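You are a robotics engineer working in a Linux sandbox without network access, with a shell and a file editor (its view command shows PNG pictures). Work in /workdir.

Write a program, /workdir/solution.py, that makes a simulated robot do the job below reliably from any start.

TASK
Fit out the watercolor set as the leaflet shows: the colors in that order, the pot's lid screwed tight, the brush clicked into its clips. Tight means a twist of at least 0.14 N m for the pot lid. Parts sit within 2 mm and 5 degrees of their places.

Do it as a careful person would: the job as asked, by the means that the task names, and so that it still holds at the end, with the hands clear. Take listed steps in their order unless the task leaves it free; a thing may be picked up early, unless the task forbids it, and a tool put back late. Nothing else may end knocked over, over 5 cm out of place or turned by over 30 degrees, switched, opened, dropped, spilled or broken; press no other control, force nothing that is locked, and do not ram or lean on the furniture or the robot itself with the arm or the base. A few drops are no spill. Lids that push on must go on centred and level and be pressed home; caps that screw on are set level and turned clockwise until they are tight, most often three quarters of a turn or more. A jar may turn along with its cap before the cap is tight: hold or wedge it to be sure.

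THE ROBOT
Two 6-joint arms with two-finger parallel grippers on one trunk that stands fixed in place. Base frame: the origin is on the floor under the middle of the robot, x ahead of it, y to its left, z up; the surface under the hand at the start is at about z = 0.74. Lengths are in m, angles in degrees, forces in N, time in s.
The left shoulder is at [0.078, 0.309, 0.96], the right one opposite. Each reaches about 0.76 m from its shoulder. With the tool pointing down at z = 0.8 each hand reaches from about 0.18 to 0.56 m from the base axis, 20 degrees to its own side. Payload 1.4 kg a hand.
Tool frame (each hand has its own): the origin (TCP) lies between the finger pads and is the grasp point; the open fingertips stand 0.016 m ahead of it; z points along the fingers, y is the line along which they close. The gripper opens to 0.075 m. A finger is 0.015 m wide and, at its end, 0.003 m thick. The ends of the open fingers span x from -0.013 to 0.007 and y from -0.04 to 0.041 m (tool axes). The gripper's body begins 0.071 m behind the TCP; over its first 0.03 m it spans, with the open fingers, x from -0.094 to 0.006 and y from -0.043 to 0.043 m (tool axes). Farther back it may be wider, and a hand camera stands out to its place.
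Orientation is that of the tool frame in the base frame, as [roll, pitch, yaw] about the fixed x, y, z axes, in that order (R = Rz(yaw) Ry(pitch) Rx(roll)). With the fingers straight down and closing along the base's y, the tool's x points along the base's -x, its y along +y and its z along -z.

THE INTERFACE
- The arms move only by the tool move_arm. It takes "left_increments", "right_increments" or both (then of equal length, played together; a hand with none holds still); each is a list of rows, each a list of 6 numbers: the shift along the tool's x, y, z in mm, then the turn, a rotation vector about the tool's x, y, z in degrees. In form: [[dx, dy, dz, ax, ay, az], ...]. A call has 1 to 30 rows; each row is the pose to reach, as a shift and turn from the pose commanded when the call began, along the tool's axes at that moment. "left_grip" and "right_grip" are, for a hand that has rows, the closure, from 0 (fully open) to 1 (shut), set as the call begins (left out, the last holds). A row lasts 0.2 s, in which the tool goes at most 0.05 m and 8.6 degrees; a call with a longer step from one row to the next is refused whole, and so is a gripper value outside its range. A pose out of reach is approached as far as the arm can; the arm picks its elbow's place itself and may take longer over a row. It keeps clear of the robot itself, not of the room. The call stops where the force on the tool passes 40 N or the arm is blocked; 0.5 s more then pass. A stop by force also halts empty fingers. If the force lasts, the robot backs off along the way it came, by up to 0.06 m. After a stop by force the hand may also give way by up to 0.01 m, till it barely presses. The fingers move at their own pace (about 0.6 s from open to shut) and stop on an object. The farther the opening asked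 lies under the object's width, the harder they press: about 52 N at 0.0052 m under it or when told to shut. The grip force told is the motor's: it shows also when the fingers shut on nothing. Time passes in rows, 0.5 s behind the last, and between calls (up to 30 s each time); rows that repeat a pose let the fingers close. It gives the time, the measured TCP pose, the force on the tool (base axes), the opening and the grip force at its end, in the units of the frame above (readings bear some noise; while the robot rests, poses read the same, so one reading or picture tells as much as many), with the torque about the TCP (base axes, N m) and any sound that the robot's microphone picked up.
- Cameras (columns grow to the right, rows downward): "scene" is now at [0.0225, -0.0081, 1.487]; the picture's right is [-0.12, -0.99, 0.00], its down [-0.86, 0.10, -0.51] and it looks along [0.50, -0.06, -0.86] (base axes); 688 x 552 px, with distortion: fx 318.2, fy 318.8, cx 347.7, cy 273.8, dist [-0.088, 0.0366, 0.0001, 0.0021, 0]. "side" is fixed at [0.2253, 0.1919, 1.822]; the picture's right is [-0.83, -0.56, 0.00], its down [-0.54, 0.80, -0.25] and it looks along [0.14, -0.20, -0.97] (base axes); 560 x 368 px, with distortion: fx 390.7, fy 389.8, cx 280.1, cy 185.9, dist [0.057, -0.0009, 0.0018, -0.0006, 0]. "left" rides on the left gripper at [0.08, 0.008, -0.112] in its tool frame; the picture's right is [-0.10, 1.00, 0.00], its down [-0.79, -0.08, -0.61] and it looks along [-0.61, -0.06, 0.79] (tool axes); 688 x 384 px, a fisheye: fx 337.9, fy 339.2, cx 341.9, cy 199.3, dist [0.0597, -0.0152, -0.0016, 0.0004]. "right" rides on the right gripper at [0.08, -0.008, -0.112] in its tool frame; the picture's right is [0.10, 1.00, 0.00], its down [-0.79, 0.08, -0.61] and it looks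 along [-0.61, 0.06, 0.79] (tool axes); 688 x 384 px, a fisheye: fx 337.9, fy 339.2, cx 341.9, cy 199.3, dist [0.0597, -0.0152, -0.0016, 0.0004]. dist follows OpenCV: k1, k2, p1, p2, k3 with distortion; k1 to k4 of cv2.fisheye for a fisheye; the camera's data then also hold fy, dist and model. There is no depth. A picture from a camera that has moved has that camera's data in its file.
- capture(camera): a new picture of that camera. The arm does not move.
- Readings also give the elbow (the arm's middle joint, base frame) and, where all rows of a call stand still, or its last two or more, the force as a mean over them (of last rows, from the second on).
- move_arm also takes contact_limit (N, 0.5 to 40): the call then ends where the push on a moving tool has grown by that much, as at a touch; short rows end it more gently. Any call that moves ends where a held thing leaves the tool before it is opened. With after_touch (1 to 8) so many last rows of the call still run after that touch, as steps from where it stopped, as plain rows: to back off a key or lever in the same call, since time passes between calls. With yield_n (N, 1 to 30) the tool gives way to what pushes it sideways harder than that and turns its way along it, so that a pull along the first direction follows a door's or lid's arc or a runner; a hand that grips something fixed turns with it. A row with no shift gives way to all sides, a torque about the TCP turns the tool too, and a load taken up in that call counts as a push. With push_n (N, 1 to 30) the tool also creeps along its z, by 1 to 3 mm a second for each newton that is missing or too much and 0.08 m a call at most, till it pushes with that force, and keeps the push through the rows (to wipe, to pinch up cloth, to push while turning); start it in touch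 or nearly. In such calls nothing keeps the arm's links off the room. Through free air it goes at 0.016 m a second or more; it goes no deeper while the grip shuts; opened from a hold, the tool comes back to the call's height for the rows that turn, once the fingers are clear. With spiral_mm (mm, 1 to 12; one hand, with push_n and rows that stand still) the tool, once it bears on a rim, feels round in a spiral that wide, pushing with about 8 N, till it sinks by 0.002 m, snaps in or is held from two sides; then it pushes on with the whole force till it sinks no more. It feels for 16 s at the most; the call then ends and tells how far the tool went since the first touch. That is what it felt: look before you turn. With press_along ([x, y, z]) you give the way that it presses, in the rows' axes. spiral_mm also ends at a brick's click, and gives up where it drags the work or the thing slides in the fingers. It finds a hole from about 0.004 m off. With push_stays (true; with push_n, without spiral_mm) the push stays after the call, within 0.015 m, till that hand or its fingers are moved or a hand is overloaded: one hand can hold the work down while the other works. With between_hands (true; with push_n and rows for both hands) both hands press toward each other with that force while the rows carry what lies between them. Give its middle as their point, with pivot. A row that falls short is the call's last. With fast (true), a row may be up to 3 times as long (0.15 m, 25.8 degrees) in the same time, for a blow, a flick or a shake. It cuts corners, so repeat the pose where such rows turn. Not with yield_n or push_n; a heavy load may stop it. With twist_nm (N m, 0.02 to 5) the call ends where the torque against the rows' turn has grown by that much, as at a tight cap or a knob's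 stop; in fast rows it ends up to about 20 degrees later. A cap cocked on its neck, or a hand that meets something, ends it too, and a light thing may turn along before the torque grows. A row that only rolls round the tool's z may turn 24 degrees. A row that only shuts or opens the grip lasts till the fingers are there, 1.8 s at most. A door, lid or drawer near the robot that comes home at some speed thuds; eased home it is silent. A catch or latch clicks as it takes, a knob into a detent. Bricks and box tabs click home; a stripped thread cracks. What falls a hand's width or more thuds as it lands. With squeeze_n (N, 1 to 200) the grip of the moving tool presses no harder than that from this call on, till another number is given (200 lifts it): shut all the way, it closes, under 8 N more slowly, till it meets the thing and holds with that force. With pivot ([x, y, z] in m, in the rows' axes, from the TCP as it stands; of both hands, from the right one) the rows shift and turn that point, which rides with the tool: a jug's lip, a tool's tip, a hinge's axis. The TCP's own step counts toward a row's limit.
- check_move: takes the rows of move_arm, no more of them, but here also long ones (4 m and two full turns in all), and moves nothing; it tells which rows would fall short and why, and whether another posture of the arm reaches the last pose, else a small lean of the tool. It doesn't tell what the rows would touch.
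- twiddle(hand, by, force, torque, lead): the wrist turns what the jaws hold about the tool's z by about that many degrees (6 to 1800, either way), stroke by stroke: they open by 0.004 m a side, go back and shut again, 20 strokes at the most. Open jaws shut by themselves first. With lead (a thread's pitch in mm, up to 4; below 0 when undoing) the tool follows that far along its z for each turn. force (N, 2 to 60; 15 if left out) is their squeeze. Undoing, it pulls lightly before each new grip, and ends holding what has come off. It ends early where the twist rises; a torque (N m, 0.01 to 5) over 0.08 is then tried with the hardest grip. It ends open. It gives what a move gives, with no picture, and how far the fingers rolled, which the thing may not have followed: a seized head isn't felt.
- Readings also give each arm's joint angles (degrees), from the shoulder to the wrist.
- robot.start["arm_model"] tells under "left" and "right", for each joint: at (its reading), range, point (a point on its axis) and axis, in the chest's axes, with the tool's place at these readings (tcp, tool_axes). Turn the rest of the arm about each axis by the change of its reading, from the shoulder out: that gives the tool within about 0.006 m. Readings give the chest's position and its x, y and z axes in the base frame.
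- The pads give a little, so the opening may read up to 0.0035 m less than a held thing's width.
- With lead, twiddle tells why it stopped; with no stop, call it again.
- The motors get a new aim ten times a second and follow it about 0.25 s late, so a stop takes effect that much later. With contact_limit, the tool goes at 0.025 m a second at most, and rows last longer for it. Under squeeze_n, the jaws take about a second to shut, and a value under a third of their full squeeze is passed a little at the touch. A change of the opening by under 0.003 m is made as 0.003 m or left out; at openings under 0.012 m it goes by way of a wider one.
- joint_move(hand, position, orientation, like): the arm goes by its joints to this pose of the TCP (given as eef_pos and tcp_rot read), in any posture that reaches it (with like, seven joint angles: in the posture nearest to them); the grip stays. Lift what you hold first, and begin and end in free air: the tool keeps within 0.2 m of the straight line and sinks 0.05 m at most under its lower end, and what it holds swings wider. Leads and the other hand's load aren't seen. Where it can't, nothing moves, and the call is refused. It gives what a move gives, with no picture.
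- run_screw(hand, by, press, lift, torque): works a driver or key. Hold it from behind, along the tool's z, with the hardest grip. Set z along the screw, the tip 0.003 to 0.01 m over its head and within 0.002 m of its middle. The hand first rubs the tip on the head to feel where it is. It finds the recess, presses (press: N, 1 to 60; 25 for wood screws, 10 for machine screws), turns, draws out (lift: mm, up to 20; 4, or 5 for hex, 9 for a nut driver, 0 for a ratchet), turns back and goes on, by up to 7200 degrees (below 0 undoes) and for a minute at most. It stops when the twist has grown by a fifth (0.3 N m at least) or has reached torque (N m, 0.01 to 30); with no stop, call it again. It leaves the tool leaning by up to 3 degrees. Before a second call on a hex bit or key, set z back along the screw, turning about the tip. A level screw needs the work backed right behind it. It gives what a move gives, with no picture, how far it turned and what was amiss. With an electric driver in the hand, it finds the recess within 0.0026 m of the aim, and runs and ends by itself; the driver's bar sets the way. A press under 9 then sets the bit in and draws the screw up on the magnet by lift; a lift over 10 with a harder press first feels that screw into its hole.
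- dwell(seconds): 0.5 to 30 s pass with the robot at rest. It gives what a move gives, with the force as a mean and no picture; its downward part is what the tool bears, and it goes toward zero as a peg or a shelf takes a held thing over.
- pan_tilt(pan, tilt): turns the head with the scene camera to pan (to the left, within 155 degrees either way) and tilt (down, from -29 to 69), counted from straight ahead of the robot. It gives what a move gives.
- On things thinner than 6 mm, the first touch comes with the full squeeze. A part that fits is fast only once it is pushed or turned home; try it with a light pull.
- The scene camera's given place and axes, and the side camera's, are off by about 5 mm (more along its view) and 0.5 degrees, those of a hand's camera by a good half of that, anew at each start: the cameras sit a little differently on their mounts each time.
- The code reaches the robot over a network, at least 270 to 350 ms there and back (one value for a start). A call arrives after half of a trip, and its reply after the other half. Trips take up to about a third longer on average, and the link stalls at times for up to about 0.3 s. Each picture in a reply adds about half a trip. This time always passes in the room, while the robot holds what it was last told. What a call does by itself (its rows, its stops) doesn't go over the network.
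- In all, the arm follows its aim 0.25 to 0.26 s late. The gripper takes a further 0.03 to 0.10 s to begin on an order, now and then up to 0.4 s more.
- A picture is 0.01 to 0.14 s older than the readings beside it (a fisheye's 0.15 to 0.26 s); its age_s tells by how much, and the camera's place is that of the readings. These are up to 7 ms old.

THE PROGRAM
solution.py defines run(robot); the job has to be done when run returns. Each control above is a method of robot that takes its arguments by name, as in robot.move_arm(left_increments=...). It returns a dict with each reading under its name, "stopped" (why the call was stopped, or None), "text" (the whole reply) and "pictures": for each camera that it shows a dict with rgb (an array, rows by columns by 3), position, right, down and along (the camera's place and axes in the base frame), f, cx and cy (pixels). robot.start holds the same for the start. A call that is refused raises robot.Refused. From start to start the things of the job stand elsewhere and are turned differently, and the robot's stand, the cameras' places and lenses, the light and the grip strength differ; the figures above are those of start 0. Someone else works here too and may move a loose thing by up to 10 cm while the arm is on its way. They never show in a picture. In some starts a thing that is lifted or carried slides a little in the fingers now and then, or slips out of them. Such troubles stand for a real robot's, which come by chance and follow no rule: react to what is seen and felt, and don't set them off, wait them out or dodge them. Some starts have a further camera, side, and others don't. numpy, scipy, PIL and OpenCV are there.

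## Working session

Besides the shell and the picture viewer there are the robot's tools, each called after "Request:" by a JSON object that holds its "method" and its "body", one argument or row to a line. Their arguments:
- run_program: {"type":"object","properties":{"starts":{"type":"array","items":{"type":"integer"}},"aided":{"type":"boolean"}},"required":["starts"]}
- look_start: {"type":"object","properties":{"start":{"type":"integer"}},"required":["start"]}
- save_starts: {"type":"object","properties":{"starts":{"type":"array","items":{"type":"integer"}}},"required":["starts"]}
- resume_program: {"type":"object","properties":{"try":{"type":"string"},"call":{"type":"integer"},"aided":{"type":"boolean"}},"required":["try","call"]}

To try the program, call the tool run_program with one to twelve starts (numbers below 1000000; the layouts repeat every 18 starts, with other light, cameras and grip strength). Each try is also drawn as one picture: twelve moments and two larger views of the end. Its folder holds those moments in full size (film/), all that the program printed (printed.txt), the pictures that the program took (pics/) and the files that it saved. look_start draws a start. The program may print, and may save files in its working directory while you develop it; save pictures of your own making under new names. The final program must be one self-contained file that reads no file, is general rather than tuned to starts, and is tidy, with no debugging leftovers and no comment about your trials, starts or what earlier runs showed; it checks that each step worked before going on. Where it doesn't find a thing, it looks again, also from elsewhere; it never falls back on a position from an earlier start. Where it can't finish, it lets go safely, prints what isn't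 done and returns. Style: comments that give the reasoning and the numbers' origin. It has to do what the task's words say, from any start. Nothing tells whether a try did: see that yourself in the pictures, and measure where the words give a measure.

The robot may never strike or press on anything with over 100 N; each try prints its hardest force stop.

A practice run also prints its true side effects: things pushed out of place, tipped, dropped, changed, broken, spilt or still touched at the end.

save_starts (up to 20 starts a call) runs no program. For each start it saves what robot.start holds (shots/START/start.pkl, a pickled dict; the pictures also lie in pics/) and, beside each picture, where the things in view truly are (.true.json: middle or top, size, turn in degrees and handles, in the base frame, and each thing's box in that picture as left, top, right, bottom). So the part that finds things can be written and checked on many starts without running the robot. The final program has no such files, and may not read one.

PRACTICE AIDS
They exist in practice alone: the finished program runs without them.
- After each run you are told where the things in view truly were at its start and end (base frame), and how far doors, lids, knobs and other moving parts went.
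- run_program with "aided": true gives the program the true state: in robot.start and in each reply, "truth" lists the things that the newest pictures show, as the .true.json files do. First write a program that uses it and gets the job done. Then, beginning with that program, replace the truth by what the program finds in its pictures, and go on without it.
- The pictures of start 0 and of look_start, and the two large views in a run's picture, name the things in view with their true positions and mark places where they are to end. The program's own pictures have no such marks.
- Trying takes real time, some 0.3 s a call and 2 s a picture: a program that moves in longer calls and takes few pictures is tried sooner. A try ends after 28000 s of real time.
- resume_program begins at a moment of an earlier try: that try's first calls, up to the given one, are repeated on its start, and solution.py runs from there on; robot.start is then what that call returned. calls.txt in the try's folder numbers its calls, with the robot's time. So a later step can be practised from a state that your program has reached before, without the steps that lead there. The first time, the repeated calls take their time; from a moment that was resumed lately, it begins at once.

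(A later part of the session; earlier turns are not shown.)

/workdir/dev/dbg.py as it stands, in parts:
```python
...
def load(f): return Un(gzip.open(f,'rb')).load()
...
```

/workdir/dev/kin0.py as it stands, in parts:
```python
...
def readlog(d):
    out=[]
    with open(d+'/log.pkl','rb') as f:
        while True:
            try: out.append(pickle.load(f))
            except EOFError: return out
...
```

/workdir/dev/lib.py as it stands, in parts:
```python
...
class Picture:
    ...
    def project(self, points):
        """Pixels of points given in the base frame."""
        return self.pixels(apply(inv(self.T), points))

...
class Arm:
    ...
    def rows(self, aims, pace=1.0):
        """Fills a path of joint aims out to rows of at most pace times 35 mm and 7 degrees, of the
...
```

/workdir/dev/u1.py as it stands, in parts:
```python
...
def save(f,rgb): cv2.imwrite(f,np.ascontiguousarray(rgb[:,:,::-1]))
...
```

```bash
cd /workdir/dev; cat dbg.py | head -120; cat no.py ov.py; python no.py 023_start1 'PLAN|TROUBLE|inspect|sight 0.[0-6]|set |TRUE|JUDGE|block' 0 420 | cut -c1-170 | tail -70
```

```text
"""development harness: logging, overlays, checkpoints"""
import lib, pickle, cv2, numpy as np, time, os, gzip, traceback
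from lib import *
from kin0 import Log
np.set_printoptions(precision=1,suppress=True,linewidth=220)
F=[None]; R=[None]; T0=time.time()
def note(*w):
    if F[0] is None: F[0]=open('notes.txt','a')
    print('[%d]'%(R[0].n if R[0] else 0),*w,file=F[0],flush=True)
NAMES={id(getattr(lib,n)):n for n in('BLOCK','RACK','CAKE','POT','LID','DISH','BRUSH','JAR')}
for n in ('BLOCK','RACK','CAKE','POT','LID','DISH','BRUSH','JAR'):
    lib.__dict__.update({'_S%s%d'%(n,k):s for k,s in enumerate(getattr(lib,n).solids)}); NAMES.update({id(s):'_S%s%d'%(n,k) for k,s in enumerate(getattr(lib,n).solids)})
for k,v in FINGER_SOLIDS.items():
    for i,s in enumerate(v): lib.__dict__['_F%d%d'%(k,i)]=s; NAMES[id(s)]='_F%d%d'%(k,i)
def _get(p): 
    d={k:v for k,v in p.__dict__.items() if k not in('smooth','grain','open_view')}; return d
def _set(p,d): p.__dict__.update(d); p.smooth=cv2.GaussianBlur(p.rgb.astype(np.float32),(0,0),.6)
Picture.__getstate__=_get; Picture.__setstate__=_set
Picture.__copy__=lambda p:(lambda q:(q.__dict__.update(p.__dict__),q)[1])(Picture.__new__(Picture))
Terrain.__getstate__=lambda t:dict(heights=t.heights,grown={})
class P(pickle.Pickler):
    def persistent_id(s,o):
        if isinstance(o,(Log,Replay)): return 'robot'
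        return NAMES.get(id(o))
class Un(pickle.Unpickler):
    def persistent_load(s,k): return R[0] if k=='robot' else getattr(lib,k)
def dump(o,f):
    with gzip.open(f,'wb',1) as h: P(h).dump(o)
def load(f): return Un(gzip.open(f,'rb')).load()
def draw(p,items,k=2):
    im=cv2.resize(p.rgb,None,fx=k,fy=k,interpolation=cv2.INTER_CUBIC); im=np.clip(255*(im/255.)**.75,0,255).astype(np.uint8)
    for it,col in zip(items,((255,0,255),(0,255,255),(255,255,0),(255,0,0))):
        pts=find_edges(it[0],it[1],p,2,it[2] if len(it)>2 else ())[0]
        for u in p.project(apply(it[1],pts)) if len(pts) else []:
            cv2.circle(im,tuple(np.round(((u+.5)*k-.5)*16).astype(int).tolist()),12,col,-1,cv2.LINE_AA,4)
    return im
def show(tag,p,*items):
    os.makedirs('raw',exist_ok=True); dump((p,items,R[0].last.get('truth')),'raw/%04d_%s.pkl'%(R[0].n,tag))
def wrap(robot):
    R[0]=Log(robot); return R[0]
def mark(job,name):
    dump((R[0].n,job),'ck_%04d.pkl'%R[0].n); note('MARK',name,'real %.0f'%(time.time()-T0),'clock',R[0].__dict__.get('clock'))
def restore(path):
    n,job=load(path)
    if R[0]: R[0].n=n
    new=Job.__new__(Job); fresh={p.name:p for p in [make_rack(),make_pot(),make_lid(),make_jar(),make_dish(),make_brush()]+[make_cake(*c) for c in {**WARM,**COOL}.items()]}
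    for old in set(job.parts+[job.pot,job.lid,job.jar]):
        for k,v in fresh[old.name].__dict__.items():
            if k not in('T','seat','last_seen') and not k.startswith('state_') or k not in old.__dict__: setattr(old,k,v)
    return job
KEY={'rack':'pan rack','cake':'watercolor cake','pot':'water pot','lid':'pot lid','dish':'mixing dish','brush':'travel brush'}
def truth(job,part,seat):
    """nearest true thing of that kind, in the true block frame"""
    tr=R[0].last.get('truth')
    if not tr: return
    b=[t for t in tr if 'block' in t['name']]
    if not b: return
    b=b[0]; B=shift(*b['centre'][:2],.74)@rz(b['yaw']); want=apply(seat,part.middle if part.shape is not JAR else (0,0,.023))
    if part.shape is BRUSH: want=np.array([-.010,-.064,.028])
    c=[(apply(inv(B),np.array(t['centre']))-want,t) for t in tr if KEY[part.name.split()[-1]]==t['name']]
    if c:
        d,t=min(c,key=lambda e:np.linalg.norm(e[0])); note('TRUE',part.name,d*1e3,'tilt',t['tilt'],'yaw',round((t['yaw']-b['yaw']+90)%180-90,1),t['foot_top_z'])
lib.note=note; lib.show=show; lib.truth=truth; lib.mark=mark
def tr(*names):
    for t in R[0].last.get('truth') or []:
        if any(n in t['name'] for n in names) and 'board' not in t['name']: note('   T',t['name'],t['centre'],'yaw',t['yaw'],'tilt',t['tilt'],t['foot_top_z'],{k:v for k,v in t.items() if k not in('name','centre','yaw','tilt','foot_top_z','box','size')} or '')
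def extra(reply):
    return [l for l in reply['text'].split('\n') if not l.startswith(('left_','right_','clock','chest','head','right joints','left joints'))]
def guarded(f):
    try: f()
    except Exception: note('CRASH',traceback.format_exc())
    note('END real %.0f'%(time.time()-T0))
class Done(BaseException): pass
class Replay:
    """plays a run's log back, for offline debugging"""
    class Refused(Exception): pass
    def __init__(s,run):
        import kin0
        from PIL import Image
        s.d='/workdir/runs/'+run; s.L=kin0.readlog(s.d); s.start=s.L[0][2]; s.files={n:c['file'] for n,_,c,_,_ in kin0.shots(s.d)}; s.i=0; s.n=0; s.last={}
        s.first=s.L[1][2]['n']-1
    def __getattr__(s,name):
        def f(**kw):
            from PIL import Image
            s.i+=1
            if s.i>=len(s.L): raise Done()
            nm,_,r=s.L[s.i]; s.n=r['n']
            if nm!=name: print('replay parts at',s.n,nm,name); raise Done()
            if name=='capture': r['pictures'][kw['camera']]['rgb']=np.array(Image.open(s.files[r['n']]))
            s.last=r
            return r
        return f
def replay(run):
    import sys
    F[0]=sys.stdout; R[0]=Replay(run); lib.show=lambda *a:None; lib.mark=lambda *a:None
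    return R[0]
def resume(run,n):
    """the job at the last checkpoint before call n, with the log set to play on from there"""
    import glob
    rp=replay(run); f=[f for f in sorted(glob.glob(rp.d+'/ck_*')) if int(f[-8:-4])<=n][-1]
    job=restore(f); rp.i=rp.n-rp.first; return job
def keep(tag,*things): dump((things,R[0].last.get('truth'),R[0].start.get('truth')),'keep_%04d_%s.pkl'%(R[0].n,tag))
lib.keep=keep
class Capped(BaseException): pass
CAP=[1e9,1e9]; TROUBLES=[0]
_note=note
def note(*w):
    _note(*w)
    if w and w[0]=='TROUBLE': TROUBLES[0]+=1
    if time.time()-T0>CAP[0] or TROUBLES[0]>CAP[1]: CAP[:]=1e9,1e9; raise Capped()
lib.note=note
def guarded(f,seconds=1e9,troubles=1e9):
    CAP[:]=seconds,troubles
    try: f()
    except Capped: note('CAPPED')
    except Exception: note('CRASH',traceback.format_exc())
    note('END real %.0f'%(time.time()-T0))
import sys,re
run=sys.argv[1]; pat=sys.argv[2] if len(sys.argv)>2 else '.'; lo=int(sys.argv[3]) if len(sys.argv)>3 else 0; hi=int(sys.argv[4]) if len(sys.argv)>4 else 99999
seen={}; out=[]
for l in open('/workdir/runs/%s/notes.txt'%run):
    m=re.match(r'\[(\d+)\]',l)
    if not m: continue
    if lo<=int(m[1])<=hi and re.search(pat,l):
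        l=re.sub(r'(\d\.\d\d)\d+',r'\1',l.rstrip()); l=re.sub(r' +',' ',l).replace('[ ','[').replace(' ]',']')
        if l in seen: seen[l]+=1
        else: seen[l]=1; out.append(l)
for l in out: print(l[:170]+(' x%d'%seen[l] if seen[l]>1 else ''))
import sys,cv2,glob,numpy as np
sys.path.insert(0,'/workdir/dev')
from dbg import *
# ov.py run cols scale [x0,y0,x1,y1 (in picture px) | full] n...
d=glob.glob('/workdir/runs/'+sys.argv[1]+'*')[0]; cols=int(sys.argv[2]); sc=float(sys.argv[3]); crop=None; ims=[]; bare=False
for n in sys.argv[4:]:
    if ',' in n: crop=list(map(int,n.split(','))); continue
    if n=='full': crop=None; continue
    if n=='bare': bare=True; continue
    if '_start' in n: d=glob.glob('/workdir/runs/'+n)[0]; continue
    for f in sorted(glob.glob(d+'/raw/%04d_*'%int(n))):
        p,items,_=load(f); im=draw(p,[] if bare else items,sc)[:,:,::-1].copy()
        if crop: im=im[int(crop[1]*sc):int(crop[3]*sc),int(crop[0]*sc):int(crop[2]*sc)].copy()
        cv2.putText(im,f.split('/')[-1][:-4],(4,18),0,.6,(0,0,255),2); ims.append(im)
H=max(i.shape[0] for i in ims);W=max(i.shape[1] for i in ims)
ims=[cv2.copyMakeBorder(i,0,H-i.shape[0],0,W-i.shape[1],0) for i in ims]
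while len(ims)%cols: ims.append(ims[0]*0)
cv2.imwrite('/workdir/tmp/a.png',np.vstack([np.hstack(ims[i:i+cols]) for i in range(0,len(ims),cols)]))
[158] sight 0.58/274 [-0.8 -0.2 0.3 -0. -0.3 -0.1]
[161] sight 0.50/286 [-0.2 -0.5 -0.2 0.4 0.9 0.]
[161] set [-2.3 -2.6 -0.4]
[161] TRUE rack [-0.5 1.5 1.2] tilt 0 yaw 0.0 [0.75, 0.76]
[164] sight 0.55/277 [-0.8 -1.7 1.1 0.2 -0.2 -0.1]
[167] sight 0.46/273 [-0.3 -2.1 -0.3 -0.1 -0.2 -0.4]
[167] TROUBLE the block doesn't show where it was
[172] block 0.85 [566.2 -114.2 740.] -93.70
[178] PLAN rack right w 38 lean 42 42 cost 7.1 last
[183] inspect rack merit 0.71 0.67 [0.1 -0.3 0.6 -0. 0. 0.3] foot 740.6
[196] set [-1.2 2.2 5.8]
[196] TRUE rack [-0.5 2.5 8.2] tilt 1 yaw -1.0 [0.75, 0.77]
[202] set [-1. 1.4 6.5]
[202] TRUE rack [-0.5 1.5 8.2] tilt 2 yaw -1.0 [0.75, 0.77]
[208] set [-2.6 1.4 7.4]
[208] TRUE rack [-1.5 1.5 9.2] tilt 2 yaw -1.0 [0.75, 0.77]
[214] set [-4.3 -0.2 7.3]
[214] TRUE rack [-3.3 -0.7 9.2] tilt 2 yaw 0.0 [0.75, 0.77]
[215] TROUBLE the rack doesn't go in
[221] PLAN rack right w 38 lean 42 42 cost 6.8 last
[225] inspect rack merit 0.74 0.71 [-0.4 0.1 -2.1 -0. 0. 0.1] foot 738.9
[238] set [-2.5 -0.1 6.3]
[238] TRUE rack [-2.2 -1.6 8.2] tilt 2 yaw -1.0 [0.75, 0.77]
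[244] set [-4.9 -1.7 7.6]
[244] TRUE rack [-4.2 -2.7 9.2] tilt 2 yaw 0.0 [0.76, 0.77]
[250] set [-4.9 -1.9 8.8]
[250] TRUE rack [-4.2 -2.7 10.2] tilt 3 yaw 0.0 [0.76, 0.77]
[256] set [-5.1 -0.1 8.9]
[256] TRUE rack [-4.2 -1.7 10.2] tilt 3 yaw 0.0 [0.76, 0.77]
[257] TROUBLE the rack doesn't go in
[263] PLAN rack right w 38 lean 30 30 cost 5.1 last
[267] inspect rack merit 0.59 0.65 [-0.3 0.2 -2.3 0. 0. -0.1] foot 739.1
[277] set [0.1 1. -0.3]
[277] TRUE rack [0.6 0.6 2.2] tilt 0 yaw 0.0 [0.75, 0.76]
[284] JUDGE rack seated 0.75/0.74 free 0.76/0.74 rise 1.2 [-0.3 0.2 -0.4 -1.8 -1.1 -0.1] [-0.4 0.5 -0.3 0.1 -0.4 0.]
[284] TRUE rack [0.6 0.6 0.2] tilt 0 yaw 0.0 [0.75, 0.76]
[292] inspect rack merit 0.74 0.76 [1.2 -0.3 -0.2 0. -0. 0.2] foot 739.8
[299] PLAN rack right w 53 lean 49 49 cost 10.1 [390. -350. 740.]
[307] inspect rack merit 0.62 0.65 [-11. -21.3 0. 0. -0. 4.8] foot 740.0
[307] TROUBLE the rack lies otherwise than was thought
[311] inspect rack merit 0.77 0.79 [0.3 2.3 -0.5 -0. -0. -0.9] foot 739.5
[316] TROUBLE row 1 steps farther than a row can; nothing moved
[320] inspect rack merit 0.78 0.76 [-42.9 26.4 -0.9 0. 0. 1.2] foot 739.1
[320] TROUBLE the rack lies otherwise than was thought
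[320] PLAN rack right w 53 lean 49 49 cost 10.7 [565. -325. 748.]
[324] inspect rack merit 0.67 0.64 [-0.5 -2.1 -1.2 0. 0. 0.6] foot 738.8
[336] PLAN rack right w 38 lean 16 16 cost 3.5 last
[341] inspect rack merit 0.77 0.81 [-1.9 -1.3 0.3 -0. -0. 0.3] foot 748.3
[354] sight 0.66/111 [4.6 -4.3 0.1 0.3 0.2 0.4]
[354] set [-5. 0.6 0.4]
[354] TRUE rack [-0.2 0.4 1.2] tilt 0 yaw 0.0 [0.75, 0.76]
[360] sight 0.63/112 [5.6 -4.8 -0.2 0.2 0.2 0.5]
[360] set [-6.3 0.5 0.6]
[360] TRUE rack [-0.1 -0.6 1.2] tilt 1 yaw 0.0 [0.75, 0.76]
[366] set [0.2 0.7 0.4]
[366] TRUE rack [-0.2 0.4 1.2] tilt 0 yaw 0.0 [0.75, 0.76]
[373] JUDGE rack seated 0.76/0.67 free 0.76/0.67 rise 0.8 [0.3 0.7 0.5 0.8 -0. 0.] [0.3 0.6 0.5 0.4 -0. 0.]
[373] TRUE rack [-0.2 0.4 0.2] tilt 0 yaw 0.0 [0.75, 0.76]
[373] PLAN yellow cake left w 19 lean 45 45 cost 8.4 last
[380] inspect yellow cake merit 0.76 0.78 [-0.5 1.4 -1. 0. -0. -0.3] foot 747.0
[388] sight 0.59/109 [2.4 -2.8 0.3 -0. -0.1 0.3]
[391] set [0.6 -0.8 0.4]
[391] TRUE yellow cake [1.4 0.5 1.] tilt 0 yaw 0.0 [0.76, 0.77]
[398] JUDGE yellow cake seated 0.82/0.74 free 0.82/0.74 rise 0.3 [0.7 0.8 0.1 0.6 -0.4 -0.6] [0.6 0.4 0.2 0.1 -0. -0.5]
[398] TRUE yellow cake [0.4 0.5 1.] tilt 0 yaw 0.0 [0.76, 0.77]
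[398] PLAN orange cake right w 19 lean 30 30 cost 6.2 last
[406] inspect orange cake merit 0.83 0.83 [-0.6 2.1 1. 0. 0. 0.4] foot 741.0
[416] sight 0.68/194 [2.5 -3.1 0.3 0.2 -0.1 0.3]
[416] set [0.9 -1.7 1.2]
[416] TRUE orange cake [0.6 0.2 0.8] tilt 0 yaw -1.0 [0.76, 0.77]
```

```bash
cd /workdir/dev; python no.py 023_start1 '.' 299 320 | cut -c1-170; python - <<'E'
import kin0,numpy as np
np.set_printoptions(precision=1,suppress=True,linewidth=200)
L=kin0.readlog('/workdir/runs/023_start1')
for nm,kw,r in L:
    if isinstance(r,dict) and 308<=r.get('n',0)<=318:
        print(r['n'],nm,{k:(np.array(v)[[0,-1]].tolist() if 'incr' in k and 0 else len(v) if 'incr' in k else v) for k,v in kw.items()},r.get('right_joint angles'),r.get('right_eef_pos'),r.get('right_force'))
E
sed -n 1,73p ../src/p5_kin.py | grep -n "def room" -A14
```

```text
[299] PLAN rack right w 53 lean 49 49 cost 10.1 [390. -350. 740.]
[307] inspect rack merit 0.62 0.65 [-11. -21.3 0. 0. -0. 4.8] foot 740.0
[307] TROUBLE the rack lies otherwise than was thought
[311] inspect rack merit 0.77 0.79 [0.3 2.3 -0.5 -0. -0. -0.9] foot 739.5
[311] drag right [-0. -70. 0.] [23.5 79.8 37.3 20.7 94.8 98.9]
[312] settle [0.7 0. 0.5]
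[313] pressed [1.2 0.4 -0.7] [3.9, 2.2, 3.8]
[314] pulled [0.1 -54.4 -1.8] [5.3, 3.9, 2.5]
[316] TROUBLE row 1 steps farther than a row can; nothing moved
[320] inspect rack merit 0.78 0.76 [-42.9 26.4 -0.9 0. 0. 1.2] foot 739.1
[320] TROUBLE the rack lies otherwise than was thought
[320] PLAN rack right w 53 lean 49 49 cost 10.7 [565. -325. 748.]
308 move_arm {'right_increments': 18, 'right_grip': 1.0} [12.8, 79.7, 0.0, 26.7, 31.5, 87.7, 90.6] [0.7231, -0.097, 0.8182] [3.1, -0.3, 0.1]
309 capture {'camera': 'right'} None None None
310 move_arm {'right_increments': 8, 'right_grip': 1.0} [23.7, 78.1, 0.0, 34.7, 25.3, 94.8, 99.0] [0.6847, 0.0058, 0.7983] [-1.4, -0.7, 1.2]
311 capture {'camera': 'right'} None None None
312 move_arm {'right_increments': 6} [23.7, 79.3, 0.0, 37.2, 21.2, 95.0, 99.1] [0.6841, 0.0054, 0.7775] [-6.4, -2.8, 1.4]
313 move_arm {'right_increments': 5} [23.4, 79.5, 0.0, 38.5, 19.1, 94.9, 98.8] [0.6859, 0.0029, 0.7723] [3.9, 2.2, 3.8]
314 move_arm {'right_increments': 8} [17.8, 71.2, 0.0, 56.6, 7.9, 89.7, 94.0] [0.6841, -0.0524, 0.7718] [5.3, 3.9, 2.5]
315 capture {'camera': 'right'} None None None
317 move_arm {'right_increments': 9, 'right_grip': 1.0} [12.8, 78.2, 0.0, 29.3, 29.9, 87.6, 90.9] [0.7238, -0.0972, 0.8227] [0.6, 0.4, 0.5]
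318 capture {'camera': 'right'} None None None
68:    def room(self, q):
69-        """Degrees to the nearest end of a joint. Near the stretched elbow (14 degrees) small steps
70-        of the tool take great turns of the joints, so the elbow's end is put at 20 degrees."""
71-        low = np.maximum(self.low, rad([-95, -60, 20, -88, 12, -118]))
72-        high = np.minimum(self.high, rad([95, 118, 168, 88, 168, 118]))
73-        return np.nan_to_num(np.degrees(np.minimum(q - low, high - q).min(-1)), nan=-99.0)
```

```bash
cd /workdir/dev; cat > xt.py <<'E'
"""compact insert table: failed first tries"""
import glob,re,sys,numpy as np,collections
st=collections.defaultdict(lambda:[0,0])
for d in sorted(glob.glob('../runs/'+sys.argv[1])):
    L=open(d+'/notes.txt').read().split('\n'); cur=None; rows=[]
    for i,l in enumerate(L):
        m=re.match(r'\[(\d+)\] PLAN (.*) (left|right) w (\d+) lean (\S+) (\S+)',l)
        if m: plan=m.groups()
        m=re.match(r'\[(\d+)\] insert (\(.*?\)) (\S+)',l)
        if m: cur=dict(n=m[1],plan=plan,side=m[2],tilt=m[3],t=[]); rows.append(cur)
        m=re.match(r'\[(\d+)\] set +\[(.*)\]',l)
        if m:
            t=re.match(r'.*TRUE .*? \[(.*?)\] tilt (\d+) yaw (\S+)',L[i+1])
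            if t: cur['t'].append((np.array(m[2].split(),float),np.array(t[1].split(),float),int(t[2]),float(t[3])))
    for r in rows:
        if not r['t']: continue
        ok=[t[1][2]<3.6 and np.abs(t[1][:2]).max()<2.6 for t in r['t']]
        kind=r['plan'][1].split()[-1]; first=r['plan'][1][:3] in('yel','pur')
        k=(kind,r['plan'][3],r['plan'][5]); st[k][0]+=ok[0]; st[k][1]+=1
        if not ok[0] and kind in sys.argv[2]: print(d[-7:].strip('_'),r['n'],r['plan'][1][:6],r['plan'][2][0],'w',r['plan'][3],'L',r['plan'][5],r['side'].replace(' ',''),r['tilt'],' | '.join('%s t%d%s'%(' '.join('%.0f'%x for x in t[1]),t[2],'*' if o else '') for t,o in zip(r['t'],ok)))
print(' '.join('%s/%s/%s:%d/%d'%(*k,*v) for k,v in sorted(st.items(),key=lambda e:(e[0][0],e[0][1],float(e[0][2]))) if k[0] in sys.argv[2]))
E
python xt.py '023*' cake,rack
```

```text
start0 384 brown  l w 30 L 30 (1,1) 1 -0 2 4 t1 | -0 1 2 t2*
start1 191 rack r w 38 L 42 (-1,-1) 1 -0 2 8 t1 | -0 2 8 t2 | -2 2 9 t2 | -3 -1 9 t2
start1 233 rack r w 38 L 42 (-1,-1) 1 -2 -2 8 t2 | -4 -3 9 t2 | -4 -3 10 t3 | -4 -2 10 t3
start1 456 red ca r w 30 L 42 (-1,-1) 1 -2 3 6 t1 | -2 1 7 t1 | -4 2 9 t1 | -4 3 9 t1
start1 501 red ca r w 30 L 42 (-1,-1) 1 -1 1 5 t1 | -1 1 5 t0 | -4 1 6 t1 | -6 2 8 t1
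start1 547 red ca r w 30 L 42 (-1,-1) 1 -2 3 6 t0 | -6 0 7 t0 | -4 3 8 t1 | -4 4 9 t1
start1 593 red ca r w 30 L 42 (-1,-1) 1 -1 1 5 t1 | -4 2 6 t1 | -5 -0 7 t1 | -6 0 7 t1
start1 657 red ca r w 30 L 42 (-1,-1) 1 -1 1 5 t0 | -0 -1 3 t0*
start1 704 pink c r w 30 L 42 (-1,-1) 1 -1 0 4 t1 | -1 0 5 t1 | -4 0 7 t1 | -6 0 8 t1
start1 748 pink c r w 30 L 42 (-1,-1) 1 -2 1 5 t1 | -1 -0 4 t1 | -6 -1 5 t1 | -5 0 5 t1
start12 274 pink c r w 30 L 8 (-1,1) 1 3 4 12 t2 | 3 5 12 t3 | 3 4 12 t3 | 3 4 11 t3
start16 285 red ca r w 30 L 20 (1,-1) 1 1 -2 6 t1 | 2 -3 6 t1 | 3 -1 6 t1 | 2 -1 6 t1
start17 289 blue c l w 30 L 0 (-1,1) 1 -3 0 6 t1 | -2 -1 6 t1 | -2 -1 6 t1 | -1 -1 9 t1
start17 372 brown  l w 30 L 10 (1,1) 1 9 3 8 t19 | 9 3 8 t19 | 5 0 6 t18 | 5 0 6 t18
start2 479 green  r w 30 L 8 (-1,-1) 1 -6 -1 6 t2 | -1 -1 1 t2*
start4 112 rack l w 38 L 24 (1,1) 1 0 0 4 t1 | -1 0 2 t1*
start4 238 yellow l w 30 L 24 (-1,1) 1 -2 -2 5 t2 | -1 0 1 t1*
start4 422 green  l w 30 L 24 (-1,1) 1 -3 -2 5 t1 | -3 1 0 t0
start9 195 yellow r w 30 L 36 (1,-1) 1 -3 -6 5 t1 | -2 -5 5 t1 | -2 -4 5 t2 | -4 -5 5 t2
start9 490 purple l w 30 L 41 (1,1) 1 2 6 5 t1 | -1 2 4 t1 | -1 1 2 t1*
cake/19/30:2/2 cake/19/36:2/2 cake/19/45:1/1 cake/30/0:18/19 cake/30/8:11/13 cake/30/10:6/7 cake/30/16:5/5 cake/30/20:0/1 cake/30/24:5/7 cake/30/30:6/7 cake/30/36:9/10 cake/30/41:3/4 cake/30/42:0/7 cake/30/52:2/2 rack/38/0:4/4 rack/38/16:4/4 rack/38/20:2/2 rack/38/24:3/4 rack/38/30:3/3 rack/38/36:3/3 rack/38/41:2/2 rack/38/42:0/2 rack/53/30:1/1 rack/53/36:1/1 rack/53/49:1/1
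```

```bash
cd /workdir/dev; for s in 2 4 12; do echo == $s; python no.py 023_start$s 'TROUBLE' | sed 's/TROUBLE //' | tr '\n' ';' | cut -c1-900; echo; done; python no.py 023_start12 'PLAN purple|inspect purple|locate purple|drag' | cut -c1-130 | head -24; python no.py 023_start4 'PLAN yellow|inspect yellow|locate yellow' | cut -c1-130 | head -16
```

```text
== 2
[200] the fingers don't get hold of the orange cake;[211] the fingers don't get hold of the orange cake;[222] the fingers don't get hold of the orange cake;[233] the fingers don't get hold of the orange cake;[244] the fingers don't get hold of the orange cake;[248] the orange cake isn't where it was;[269] the fingers don't get hold of the orange cake;[280] the fingers don't get hold of the orange cake;[291] the fingers don't get hold of the orange cake;[459] the green cake doesn't sit in the fingers;[508] the fingers don't get hold of the green cake;[562] the fingers don't get hold of the brown cake;[594] the fingers don't get hold of the brown cake;[607] the fingers don't get hold of the brown cake;[638] the fingers don't get hold of the brown cake;

== 4
[138] the yellow cake isn't where it was;[157] the yellow cake isn't where it was;[177] the yellow cake isn't where it was;[197] the yellow cake isn't where it was;[215] the yellow cake isn't where it was;[480] the fingers don't get hold of the pot;[493] the pot doesn't sit in the fingers;[560] the lid doesn't go on the pot;[665] the lid doesn't go on the pot;[703] the lid doesn't go on the pot;[750] the lid doesn't go on the pot;[792] the lid doesn't go on the pot;[831] the lid doesn't go on the pot;[868] the lid lies otherwise than was thought;[911] the lid isn't where it was;

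== 12
[110] the arm was stopped;[237] the pink cake lies otherwise than was thought;[299] the pink cake doesn't go in;[331] the purple cake isn't where it was;[344] the purple cake isn't where it was;[374] the fingers don't get hold of the purple cake;[378] the purple cake lies otherwise than was thought;[382] the purple cake isn't where it was;[395] the purple cake isn't where it was;[409] the purple cake isn't where it was;[423] the purple cake isn't where it was;[436] the purple cake isn't where it was;[450] the purple cake isn't where it was;[464] the purple cake isn't where it was;[478] the purple cake isn't where it was;

[76] locate purple cake 0.82 [697.3 -40.3 738.1]
[228] drag left [-50. 86.6 0.] [18.2 73.4 47.9 18.2 101.1 89.9]
[327] PLAN purple cake right w 30 lean 49 49 cost 7.6 [390. 100. 748.]
[331] inspect purple cake merit 0.37 0.29 [-5.9 -3.2 8.7 0. -0. 89.2] foot 748.7
[339] locate purple cake 0.75 [698.7 -36.9 739.6]
[339] PLAN purple cake right w 30 lean 49 49 cost 8.3 [390. 100. 748.]
[344] inspect purple cake merit 0.45 0.00 [0.3 0.8 -4.3 0. 0. 0.1] foot 735.7
[353] locate purple cake 0.49 [697.6 -40.2 741.1]
[353] PLAN purple cake right w 30 lean 49 49 cost 8.7 [390. 100. 748.]
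[358] inspect purple cake merit 0.64 0.44 [-1.1 0.8 -0.7 0. 0. 0.9] foot 740.4
[374] PLAN purple cake right w 30 lean 49 49 cost 10.1 last
[378] inspect purple cake merit 0.45 0.75 [-2.9 2.6 1.9 -10.1 17.5 -60.4] foot 736.8
[382] inspect purple cake merit 0.35 0.02 [6.6 14.5 0.3 8. -19.1 75.] foot 740.5
[390] locate purple cake 0.82 [698.3 -38.1 740.3]
[390] PLAN purple cake right w 30 lean 49 49 cost 10.2 [390. 100. 748.]
[395] inspect purple cake merit 0.49 0.01 [-0.7 -0.8 -0.1 -0. -0. -0.7] foot 740.2
[404] locate purple cake 0.66 [700.2 -34.7 741.3]
[404] PLAN purple cake right w 30 lean 49 49 cost 13.2 last
[409] inspect purple cake merit 0.44 0.00 [-1.2 0. -4. -0. 0. 0.2] foot 737.4
[418] locate purple cake 0.72 [699.4 -35.1 740.5]
[418] PLAN purple cake right w 30 lean 49 49 cost 11.5 [390. 100. 748.]
[423] inspect purple cake merit 0.46 0.00 [-0. -0.7 -2.4 0. 0. -0.4] foot 738.1
[431] locate purple cake 0.73 [699.1 -38.4 740.6]
[431] PLAN purple cake right w 30 lean 49 49 cost 9.8 [390. 100. 748.]
[77] locate yellow cake 0.62 [368.1 132.8 746.2]
[130] PLAN yellow cake right w 30 lean 16 16 cost 0.8 last
[138] inspect yellow cake merit 0.28 0.21 [2.2 -1.9 -2.8 0.8 90. -0.8] foot 742.7
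[149] locate yellow cake 0.74 [370.7 132.4 746.2]
[149] PLAN yellow cake right w 30 lean 16 16 cost 1.3 last
[157] inspect yellow cake merit 0.36 0.26 [-1.2 0.9 1.9 0. 0. 0.6] foot 749.9
[169] locate yellow cake 0.83 [370.2 131.6 748.9]
[169] PLAN yellow cake right w 30 lean 16 16 cost 2.1 last
[177] inspect yellow cake merit 0.36 0.30 [-1.1 0.9 1.3 -0. 0. -0.5] foot 750.1
[189] locate yellow cake 0.70 [371.1 130.6 746.6]
[189] PLAN yellow cake right w 30 lean 16 16 cost 2.4 last
[197] inspect yellow cake merit 0.30 0.29 [4.5 1.4 -2.3 -0.4 90. 0.4] foot 743.2
[208] locate yellow cake 0.72 [371.4 131.4 748.7]
[208] PLAN yellow cake right w 30 lean 16 16 cost 3.2 last
[215] inspect yellow cake merit 0.31 0.19 [-0.4 1.7 1.2 -0. -0. -0.9] foot 749.9
[228] locate yellow cake 0.68 [370.7 130.9 750.6]
```

```bash
cd /workdir/dev; python ov.py 023_start12 4 0.72 390 393 395 407 409 023_start4 155 157 177 >/dev/null; ls ../runs/023_start12/raw | sed -n '/039[0-9]/p' | tr '\n' ' '; python ov.py 023_start12 2 1.1 395 023_start4 157
```

```text
0390_survey.pkl 0395_aside.pkl 0395_over.pkl 0397_survey.pkl 0399_survey.pkl 
```

View /workdir/tmp/a.png

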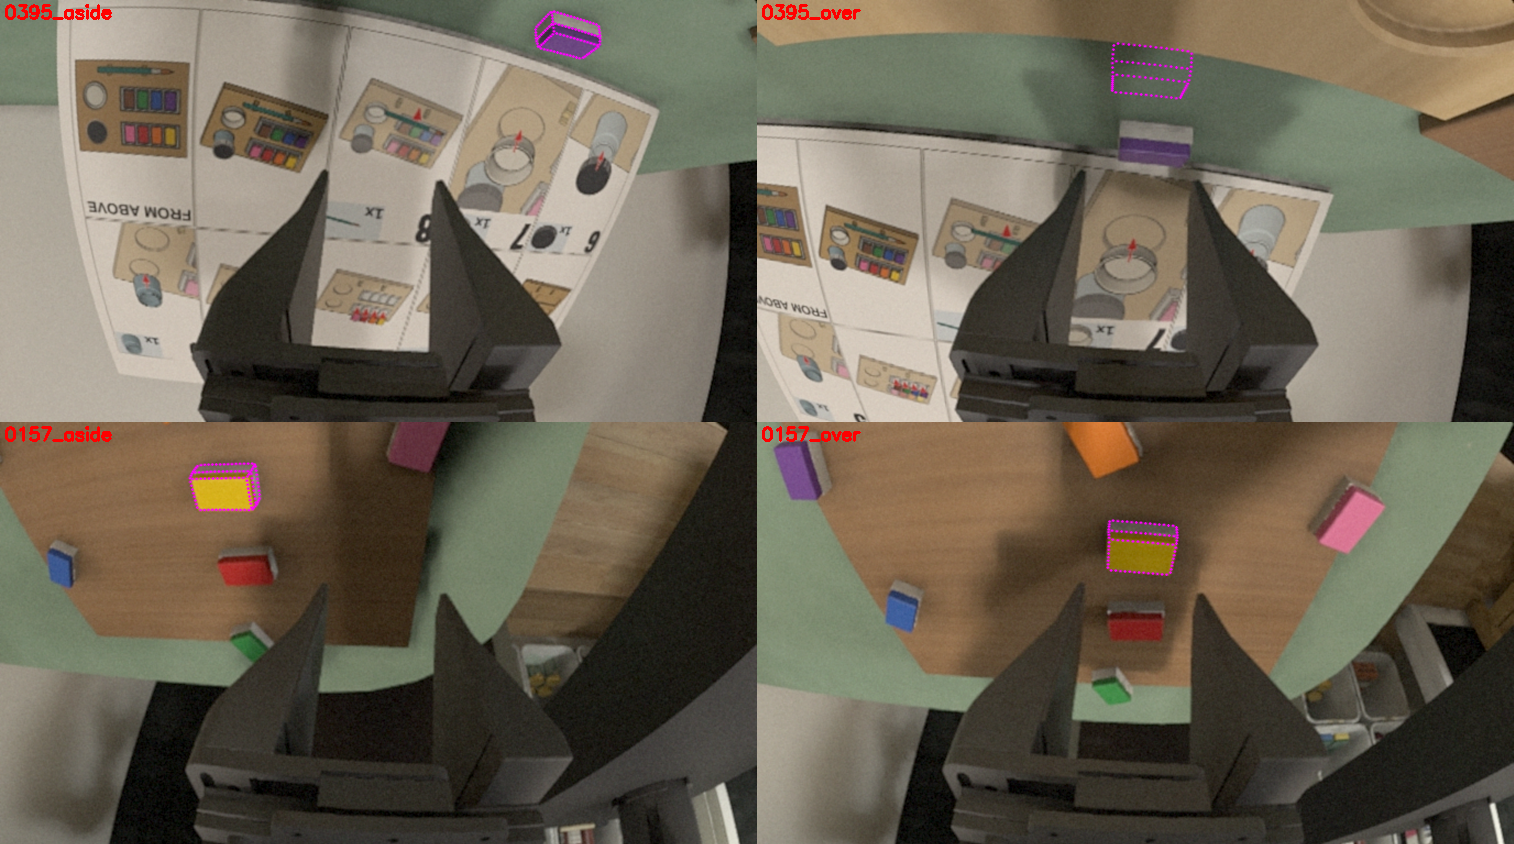

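```bash
cd /workdir/dev; python - <<'E'
from dbg import *
import kin0
for f in ('0395_aside','0395_over','0358_over','0344_over'):
    p,it,tr=load('../runs/023_start12/raw/%s.pkl'%f)
    print(f,p.T[:3,3]*1e3,p.T[:3,2]*100,'model',it[0][1][:3,3]*1e3,[(t['name'][:12],t['centre']) for t in tr if 'cake' in t['name'] and t['centre'][0]>.66 or 'block' in t['name'] or 'leaf' in t['name']])
L=kin0.readlog('/workdir/runs/023_start12')
for nm,kw,r in L:
    if isinstance(r,dict) and (391<=r.get('n',0)<=396 or 355<=r.get('n',0)<=362):
        print(r['n'],nm,{k:(len(v) if 'incr' in k else v) for k,v in kw.items()},r.get('right_joint angles'),r.get('right_eef_pos'),r.get('right_force'),r.get('clock'), (np.array(r['pictures']['right']['position'])*1e3,r['pictures']['right'].get('age_s')) if nm=='capture' else '')
E
python no.py 023_start12 'block 0|calib' | head -5
```

```text
0395_aside [ 561.7 -174.1  859.2] [96.5 25.8 -3.9] model [697.8 -39.1 740.2] [('paint set bl', [0.508, -0.08, 0.755]), ('watercolor c', [0.701, -0.029, 0.747]), ('leaflet', [0.836, -0.097, 0.873])]
0395_over [564.  -75.5 811.3] [96.8 24.8 -4. ] model [697.8 -39.1 740.2] [('paint set bl', [0.508, -0.08, 0.755]), ('watercolor c', [0.701, -0.029, 0.747]), ('leaflet', [0.836, -0.097, 0.873])]
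0358_over [554.1 -81.3 793.3] [96.7 23.8 -8.9] model [696.3 -39.6 740.4] [('paint set bl', [0.508, -0.08, 0.755]), ('watercolor c', [0.7, -0.032, 0.747]), ('leaflet', [0.836, -0.097, 0.873])]
0344_over [561.5 -76.3 805.3] [96.4 26.  -5.4] model [698.8 -36.  735.7] [('paint set bl', [0.508, -0.08, 0.755]), ('watercolor c', [0.7, -0.032, 0.747]), ('leaflet', [0.836, -0.097, 0.873])]
355 move_arm {'right_increments': 11, 'right_grip': 0.41333333333333333} [15.8, 59.6, 0.0, 56.2, 12.1, 93.0, 3.2] [0.6941, -0.1275, 0.8595] [-1.6, 1.1, 2.0] 735.0 
356 capture {'camera': 'right'} None None None None (array([ 561.1, -161.9,  863.7]), 0.235)
357 move_arm {'right_increments': 7, 'right_grip': 0.41333333333333333} [25.1, 78.5, 0.0, 33.6, 18.6, 99.7, 9.8] [0.686, -0.03, 0.7872] [-8.3, -5.0, -0.2] 737.7 
358 capture {'camera': 'right'} None None None None (array([555.7, -63.2, 800.4]), 0.231)
359 move_arm {'right_increments': 6} [25.4, 80.2, 0.0, 33.7, 14.2, 99.1, 9.0] [0.6916, -0.0218, 0.7785] [-0.6, -0.6, 1.2] 740.4 
360 move_arm {'right_increments': 6} [25.4, 80.9, 0.0, 33.2, 14.8, 99.6, 9.9] [0.6898, -0.0229, 0.7723] [-2.2, -1.5, 1.2] 742.4 
361 move_arm {'right_increments': 1} [25.5, 81.4, 0.0, 31.6, 15.4, 99.7, 9.8] [0.6924, -0.0218, 0.777] [9.9, 4.8, -1.1] 743.5 
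362 move_arm {'squeeze_n': 30, 'right_increments': 1, 'right_grip': 1.0} [25.4, 81.5, 0.0, 31.6, 15.1, 99.6, 9.8] [0.6933, -0.0222, 0.7767] [5.2, 2.2, 0.2] 745.3 
391 move_arm {'right_increments': 11, 'right_grip': 0.41333333333333333} [24.2, 50.0, 0.0, 62.3, 40.6, 101.2, -42.1] [0.585, -0.1306, 0.8719] [-5.8, -3.0, -0.2] 804.0 
392 move_arm {'right_increments': 11, 'right_grip': 0.41333333333333333} [15.7, 59.8, 0.0, 56.0, 11.3, 91.9, 2.8] [0.6966, -0.1248, 0.8605] [-6.6, -0.4, 0.4] 807.0 
393 capture {'camera': 'right'} None None None None (array([ 564.4, -161.5,  863.2]), 0.233)
394 move_arm {'right_increments': 7, 'right_grip': 0.41333333333333333} [25.2, 78.5, 0.0, 29.7, 19.6, 99.4, 9.4] [0.6955, -0.0229, 0.8126] [-11.7, -5.0, 1.0] 809.7 
395 capture {'camera': 'right'} None None None None (array([563. , -58.5, 816.2]), 0.252)
396 move_arm {'right_increments': 11, 'right_grip': 0.0} [28.9, 61.3, 0.0, 25.1, 71.3, 88.7, -1.3] [0.5339, -0.0354, 0.9225] [5.3, 3.3, 0.6] 814.4 
[4] block 0.78 [504.8 -86.5 740.] 8.35
[22] calibrated left 8 [1.4 0.6 1.2 0.6 1.3 1. 0.9 0.6]
[40] block 0.79 [504.8 -86.5 740.] 8.38
[58] calibrated right 8 [1.4 1.1 0.5 1.1 0.7 1.4 0.7 0.7]
[76] block 0.79 [504.8 -86.5 740.] 8.37
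```

```bash
cd /workdir/dev; python - <<'E'
from dbg import *
import kin0
L=kin0.readlog('/workdir/runs/023_start12')
for nm,kw,r in L:
    if isinstance(r,dict) and r.get('n',0) in (330,343,357,377,381,394,408,422,435):
        print(r['n'],len(kw['right_increments']),np.array(kw['right_increments'])[[0,-3,-1]].round(0).tolist(),r.get('right_joint angles'),r.get('right_eef_pos'),r.get('right_force'),r.get('right_ft_torque'))
E
python ov.py 023_start12 3 0.72 0,0,688,260 344 358 378 409 423; grep -c . ../runs/023_start12/calls.txt; ls ../runs/023_start12/film
```

```text
330 7 [[10.0, 1.0, 5.0, 1.0, 1.0, 0.0], [38.0, 92.0, 50.0, 0.0, 2.0, 1.0], [43.0, 101.0, 52.0, 1.0, 2.0, 1.0]] [25.3, 78.2, 0.0, 32.2, 18.4, 99.2, 9.1] [0.6907, -0.0234, 0.8011] [-9.5, -3.7, 1.2] [0.05, -0.07, 0.04]
343 7 [[-4.0, 6.0, -2.0, 0.0, -0.0, -1.0], [30.0, 92.0, 45.0, 0.0, 1.0, -0.0], [36.0, 100.0, 48.0, 1.0, 1.0, 0.0]] [25.3, 79.1, 0.0, 29.9, 19.6, 98.9, 9.0] [0.6925, -0.0219, 0.8044] [-10.3, -5.6, 0.7] [0.04, -0.07, 0.08]
357 7 [[-10.0, 3.0, -6.0, 0.0, -0.0, -1.0], [24.0, 94.0, 42.0, 0.0, 0.0, -0.0], [32.0, 100.0, 46.0, 1.0, 0.0, 0.0]] [25.1, 78.5, 0.0, 33.6, 18.6, 99.7, 9.8] [0.686, -0.03, 0.7872] [-8.3, -5.0, -0.2] [0.05, -0.04, 0.07]
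377 7 [[10.0, 1.0, 6.0, 1.0, 1.0, 0.0], [37.0, 99.0, 51.0, 0.0, 2.0, 1.0], [29.0, 102.0, 48.0, 1.0, 0.0, 1.0]] [25.3, 77.2, 0.0, 34.1, 18.3, 99.2, 9.6] [0.6867, -0.025, 0.7995] [-5.3, -2.4, 0.6] [-0.03, 0.02, 0.07]
381 8 [[-4.0, 3.0, -1.0, -0.0, -1.0, -0.0], [-59.0, -26.0, -8.0, 0.0, -1.0, -1.0], [-62.0, -17.0, -14.0, -1.0, -1.0, -1.0]] [20.7, 69.4, 0.0, 49.2, 14.3, 94.3, 80.7] [0.6891, -0.0293, 0.8173] [9.6, 3.5, -2.0] [-0.02, 0.08, -0.06]
394 7 [[-0.0, 7.0, 0.0, 0.0, 0.0, -1.0], [35.0, 92.0, 45.0, 0.0, 2.0, -0.0], [38.0, 99.0, 47.0, 1.0, 1.0, 0.0]] [25.2, 78.5, 0.0, 29.7, 19.6, 99.4, 9.4] [0.6955, -0.0229, 0.8126] [-11.7, -5.0, 1.0] [0.07, -0.09, 0.02]
408 8 [[-6.0, 6.0, -6.0, -1.0, 0.0, 0.0], [26.0, 101.0, 43.0, -1.0, 1.0, 1.0], [33.0, 104.0, 47.0, -1.0, 1.0, 1.0]] [25.3, 79.9, 0.0, 27.5, 20.1, 98.8, 9.1] [0.6966, -0.0195, 0.811] [-9.4, -3.8, 2.0] [0.03, -0.06, 0.07]
422 8 [[0.0, 8.0, -2.0, -1.0, 1.0, 0.0], [26.0, 103.0, 41.0, -1.0, 1.0, 1.0], [33.0, 105.0, 44.0, -1.0, 1.0, 1.0]] [25.3, 80.3, 0.0, 27.3, 20.6, 98.8, 9.4] [0.6939, -0.0204, 0.8045] [-9.9, -5.0, 1.4] [0.05, -0.07, 0.07]
435 7 [[-2.0, 9.0, -2.0, -1.0, 0.0, -1.0], [28.0, 101.0, 40.0, -1.0, 1.0, -0.0], [37.0, 104.0, 43.0, -1.0, 1.0, 0.0]] [25.2, 79.4, 0.0, 30.2, 19.3, 99.1, 9.4] [0.6923, -0.0239, 0.7993] [-10.3, -5.3, 1.7] [0.08, -0.09, 0.1]
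478
00_0s.png
01_33s.png
02_62s.png
03_100s.png
04_148s.png
05_244s.png
06_307s.png
07_428s.png
08_596s.png
09_779s.png
10_871s.png
11_1006s.png
```

View /workdir/tmp/a.png

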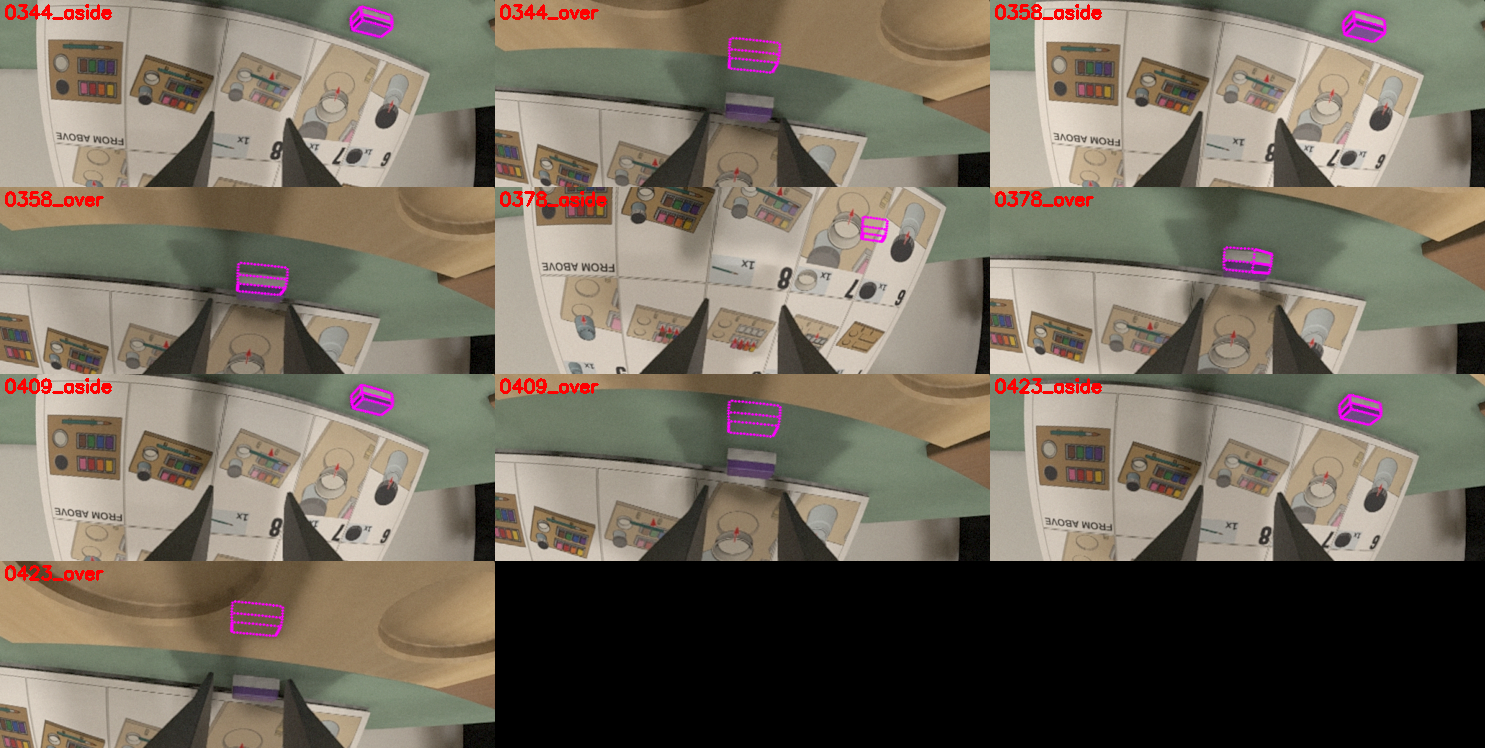

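```bash
cd /workdir/dev; python - <<'E'
from dbg import *
import kin0
L={r['n']:(nm,kw,r) for nm,kw,r in kin0.readlog('/workdir/runs/023_start12') if isinstance(r,dict) and 'n' in r}
n0,job=load('../runs/023_start12/'+sorted(f for f in os.listdir('../runs/023_start12') if f.startswith('ck_'))[-1])
print(np.degrees(job.arms[1].errors[3:12]),job.arms[1].errors[:3]*1e3)
for n in (344,358,395,409,423):
    p,it,tr=load('../runs/023_start12/raw/%04d_over.pkl'%n)
    c=L[n][2]['pictures']['right']; r=L[n-1][2]
    print(n,r['right_eef_pos'],r['right_tcp_rot'],np.array(c['position'])*1e3,c['along'],c['age_s'],r['right_elbow'],[t['box'] for t in tr if 'cake' in t['name'] and t['centre'][0]>.66],p.project(np.array([[.698,-.036,.747]])))
print(L[422][2]['text'][-600:])
E
sed -n '/^42[0-4]/p;/^ *42[0-4]/p' ../runs/023_start12/calls.txt | cut -c1-200
```

```text
[ 0.1 -0.9 -0.6 -0.2  0.8  0.8  1.6  0.5 -0.4] [4.8 0.4 0.3]
420 873.7 s move_arm
420 873.7 s move_arm
421 874.0 s capture
421 874.0 s capture
422 876.6 s move_arm
422 876.6 s move_arm
423 876.8 s capture
423 876.8 s capture
424 881.7 s move_arm
424 881.7 s move_armTraceback (most recent call last):
  File "<stdin>", line 9, in <module>
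KeyError: 'box'
```

```bash
cd /workdir/dev; python - <<'E'
from dbg import *
import kin0
L={r['n']:(nm,kw,r) for nm,kw,r in kin0.readlog('/workdir/runs/023_start12') if isinstance(r,dict) and 'n' in r}
for n in (344,358,395,409,423):
    p,it,tr=load('../runs/023_start12/raw/%04d_over.pkl'%n)
    c=L[n][2]['pictures']['right']; r=L[n-1][2]
    print(n,r['right_eef_pos'],r['right_tcp_rot'],np.array(c['position'])*1e3,c['along'],c['age_s'],r['right_elbow'],p.project(np.array([[.698,-.036,.747]])))
print({k:v for k,v in L[422][2].items() if k not in('truth','pictures','text') and 'left' not in k})
print([(t['name'],t['centre'],t.get('size')) for t in L[423][2]['truth'] if 'cake' not in t['name']])
E
python - <<'E'
from PIL import Image
import glob
f=glob.glob('/workdir/runs/023_start12/film/10_*')[0]; im=Image.open(f); print(im.size); im.save('/workdir/tmp/a.png')
E
```

```text
344 [0.6925, -0.0219, 0.8044] [177.5, 52.0, -169.2] [560.5 -59.4 810. ] [ 1.   0.3 -0. ] 0.245 [0.3122, -0.1811, 1.0099] [[357.7  85.9]]
358 [0.686, -0.03, 0.7872] [178.1, 50.0, -170.0] [555.7 -63.2 800.4] [ 1.   0.3 -0. ] 0.231 [0.3119, -0.182, 1.0131] [[368.3 129.9]]
395 [0.6955, -0.0229, 0.8126] [177.1, 52.8, -170.3] [563.  -58.5 816.2] [1.  0.3 0. ] 0.252 [0.312, -0.1811, 1.013] [[362.9  66.3]]
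409 [0.6966, -0.0195, 0.811] [176.8, 53.0, -169.7] [562.2 -58.3 808. ] [ 1.   0.3 -0. ] 0.235 [0.313, -0.1801, 1.006] [[355.7  67.1]]
423 [0.6939, -0.0204, 0.8045] [176.8, 52.1, -169.9] [562.  -58.  809.4] [ 1.   0.3 -0. ] 0.262 [0.3131, -0.18, 1.0037] [[354.8  83.8]]
{'stopped': None, 'clock': 876.6, 'right_eef_pos': [0.6939, -0.0204, 0.8045], 'right_tcp_rot': [176.8, 52.1, -169.9], 'right_force': [-9.9, -5.0, 1.4], 'right_ft_torque': [0.05, -0.07, 0.07], 'right_opening': 0.0451, 'right_gripper_force': 0.1, 'right_joint angles': [25.3, 80.3, 0.0, 27.3, 20.6, 98.8, 9.4], 'right_elbow': [0.3131, -0.18, 1.0037], "right joints allow a turn about the tool's z of": [110.0, -130.0], 'chest position': [-0.0, -0.0001, 0.9599], 'chest axes': [[1.0, 0.0, 0.0], [0.0, 1.0, 0.0], [0.0, 0.0, 1.0]], 'head pan, tilt': [0.1, 57.9], 'n': 422}
[('paint set block', [0.508, -0.08, 0.755], [0.21, 0.16, 0.03]), ('pan rack', [0.473, -0.102, 0.759], [0.106, 0.038, 0.013]), ('pan rack', [0.464, -0.042, 0.759], [0.106, 0.038, 0.013]), ('water pot', [0.412, -0.22, 0.763], [0.038, 0.038, 0.046]), ('mixing dish', [0.528, -0.33, 0.757], [0.048, 0.048, 0.019]), ('pot lid', [0.592, -0.251, 0.754], [0.043, 0.043, 0.013]), ('travel brush', [0.425, -0.335, 0.761], [0.14, 0.01, 0.01]), ('leaflet', [0.836, -0.097, 0.873], [0.42, 0.193, 0.265])]
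(640, 400)
```

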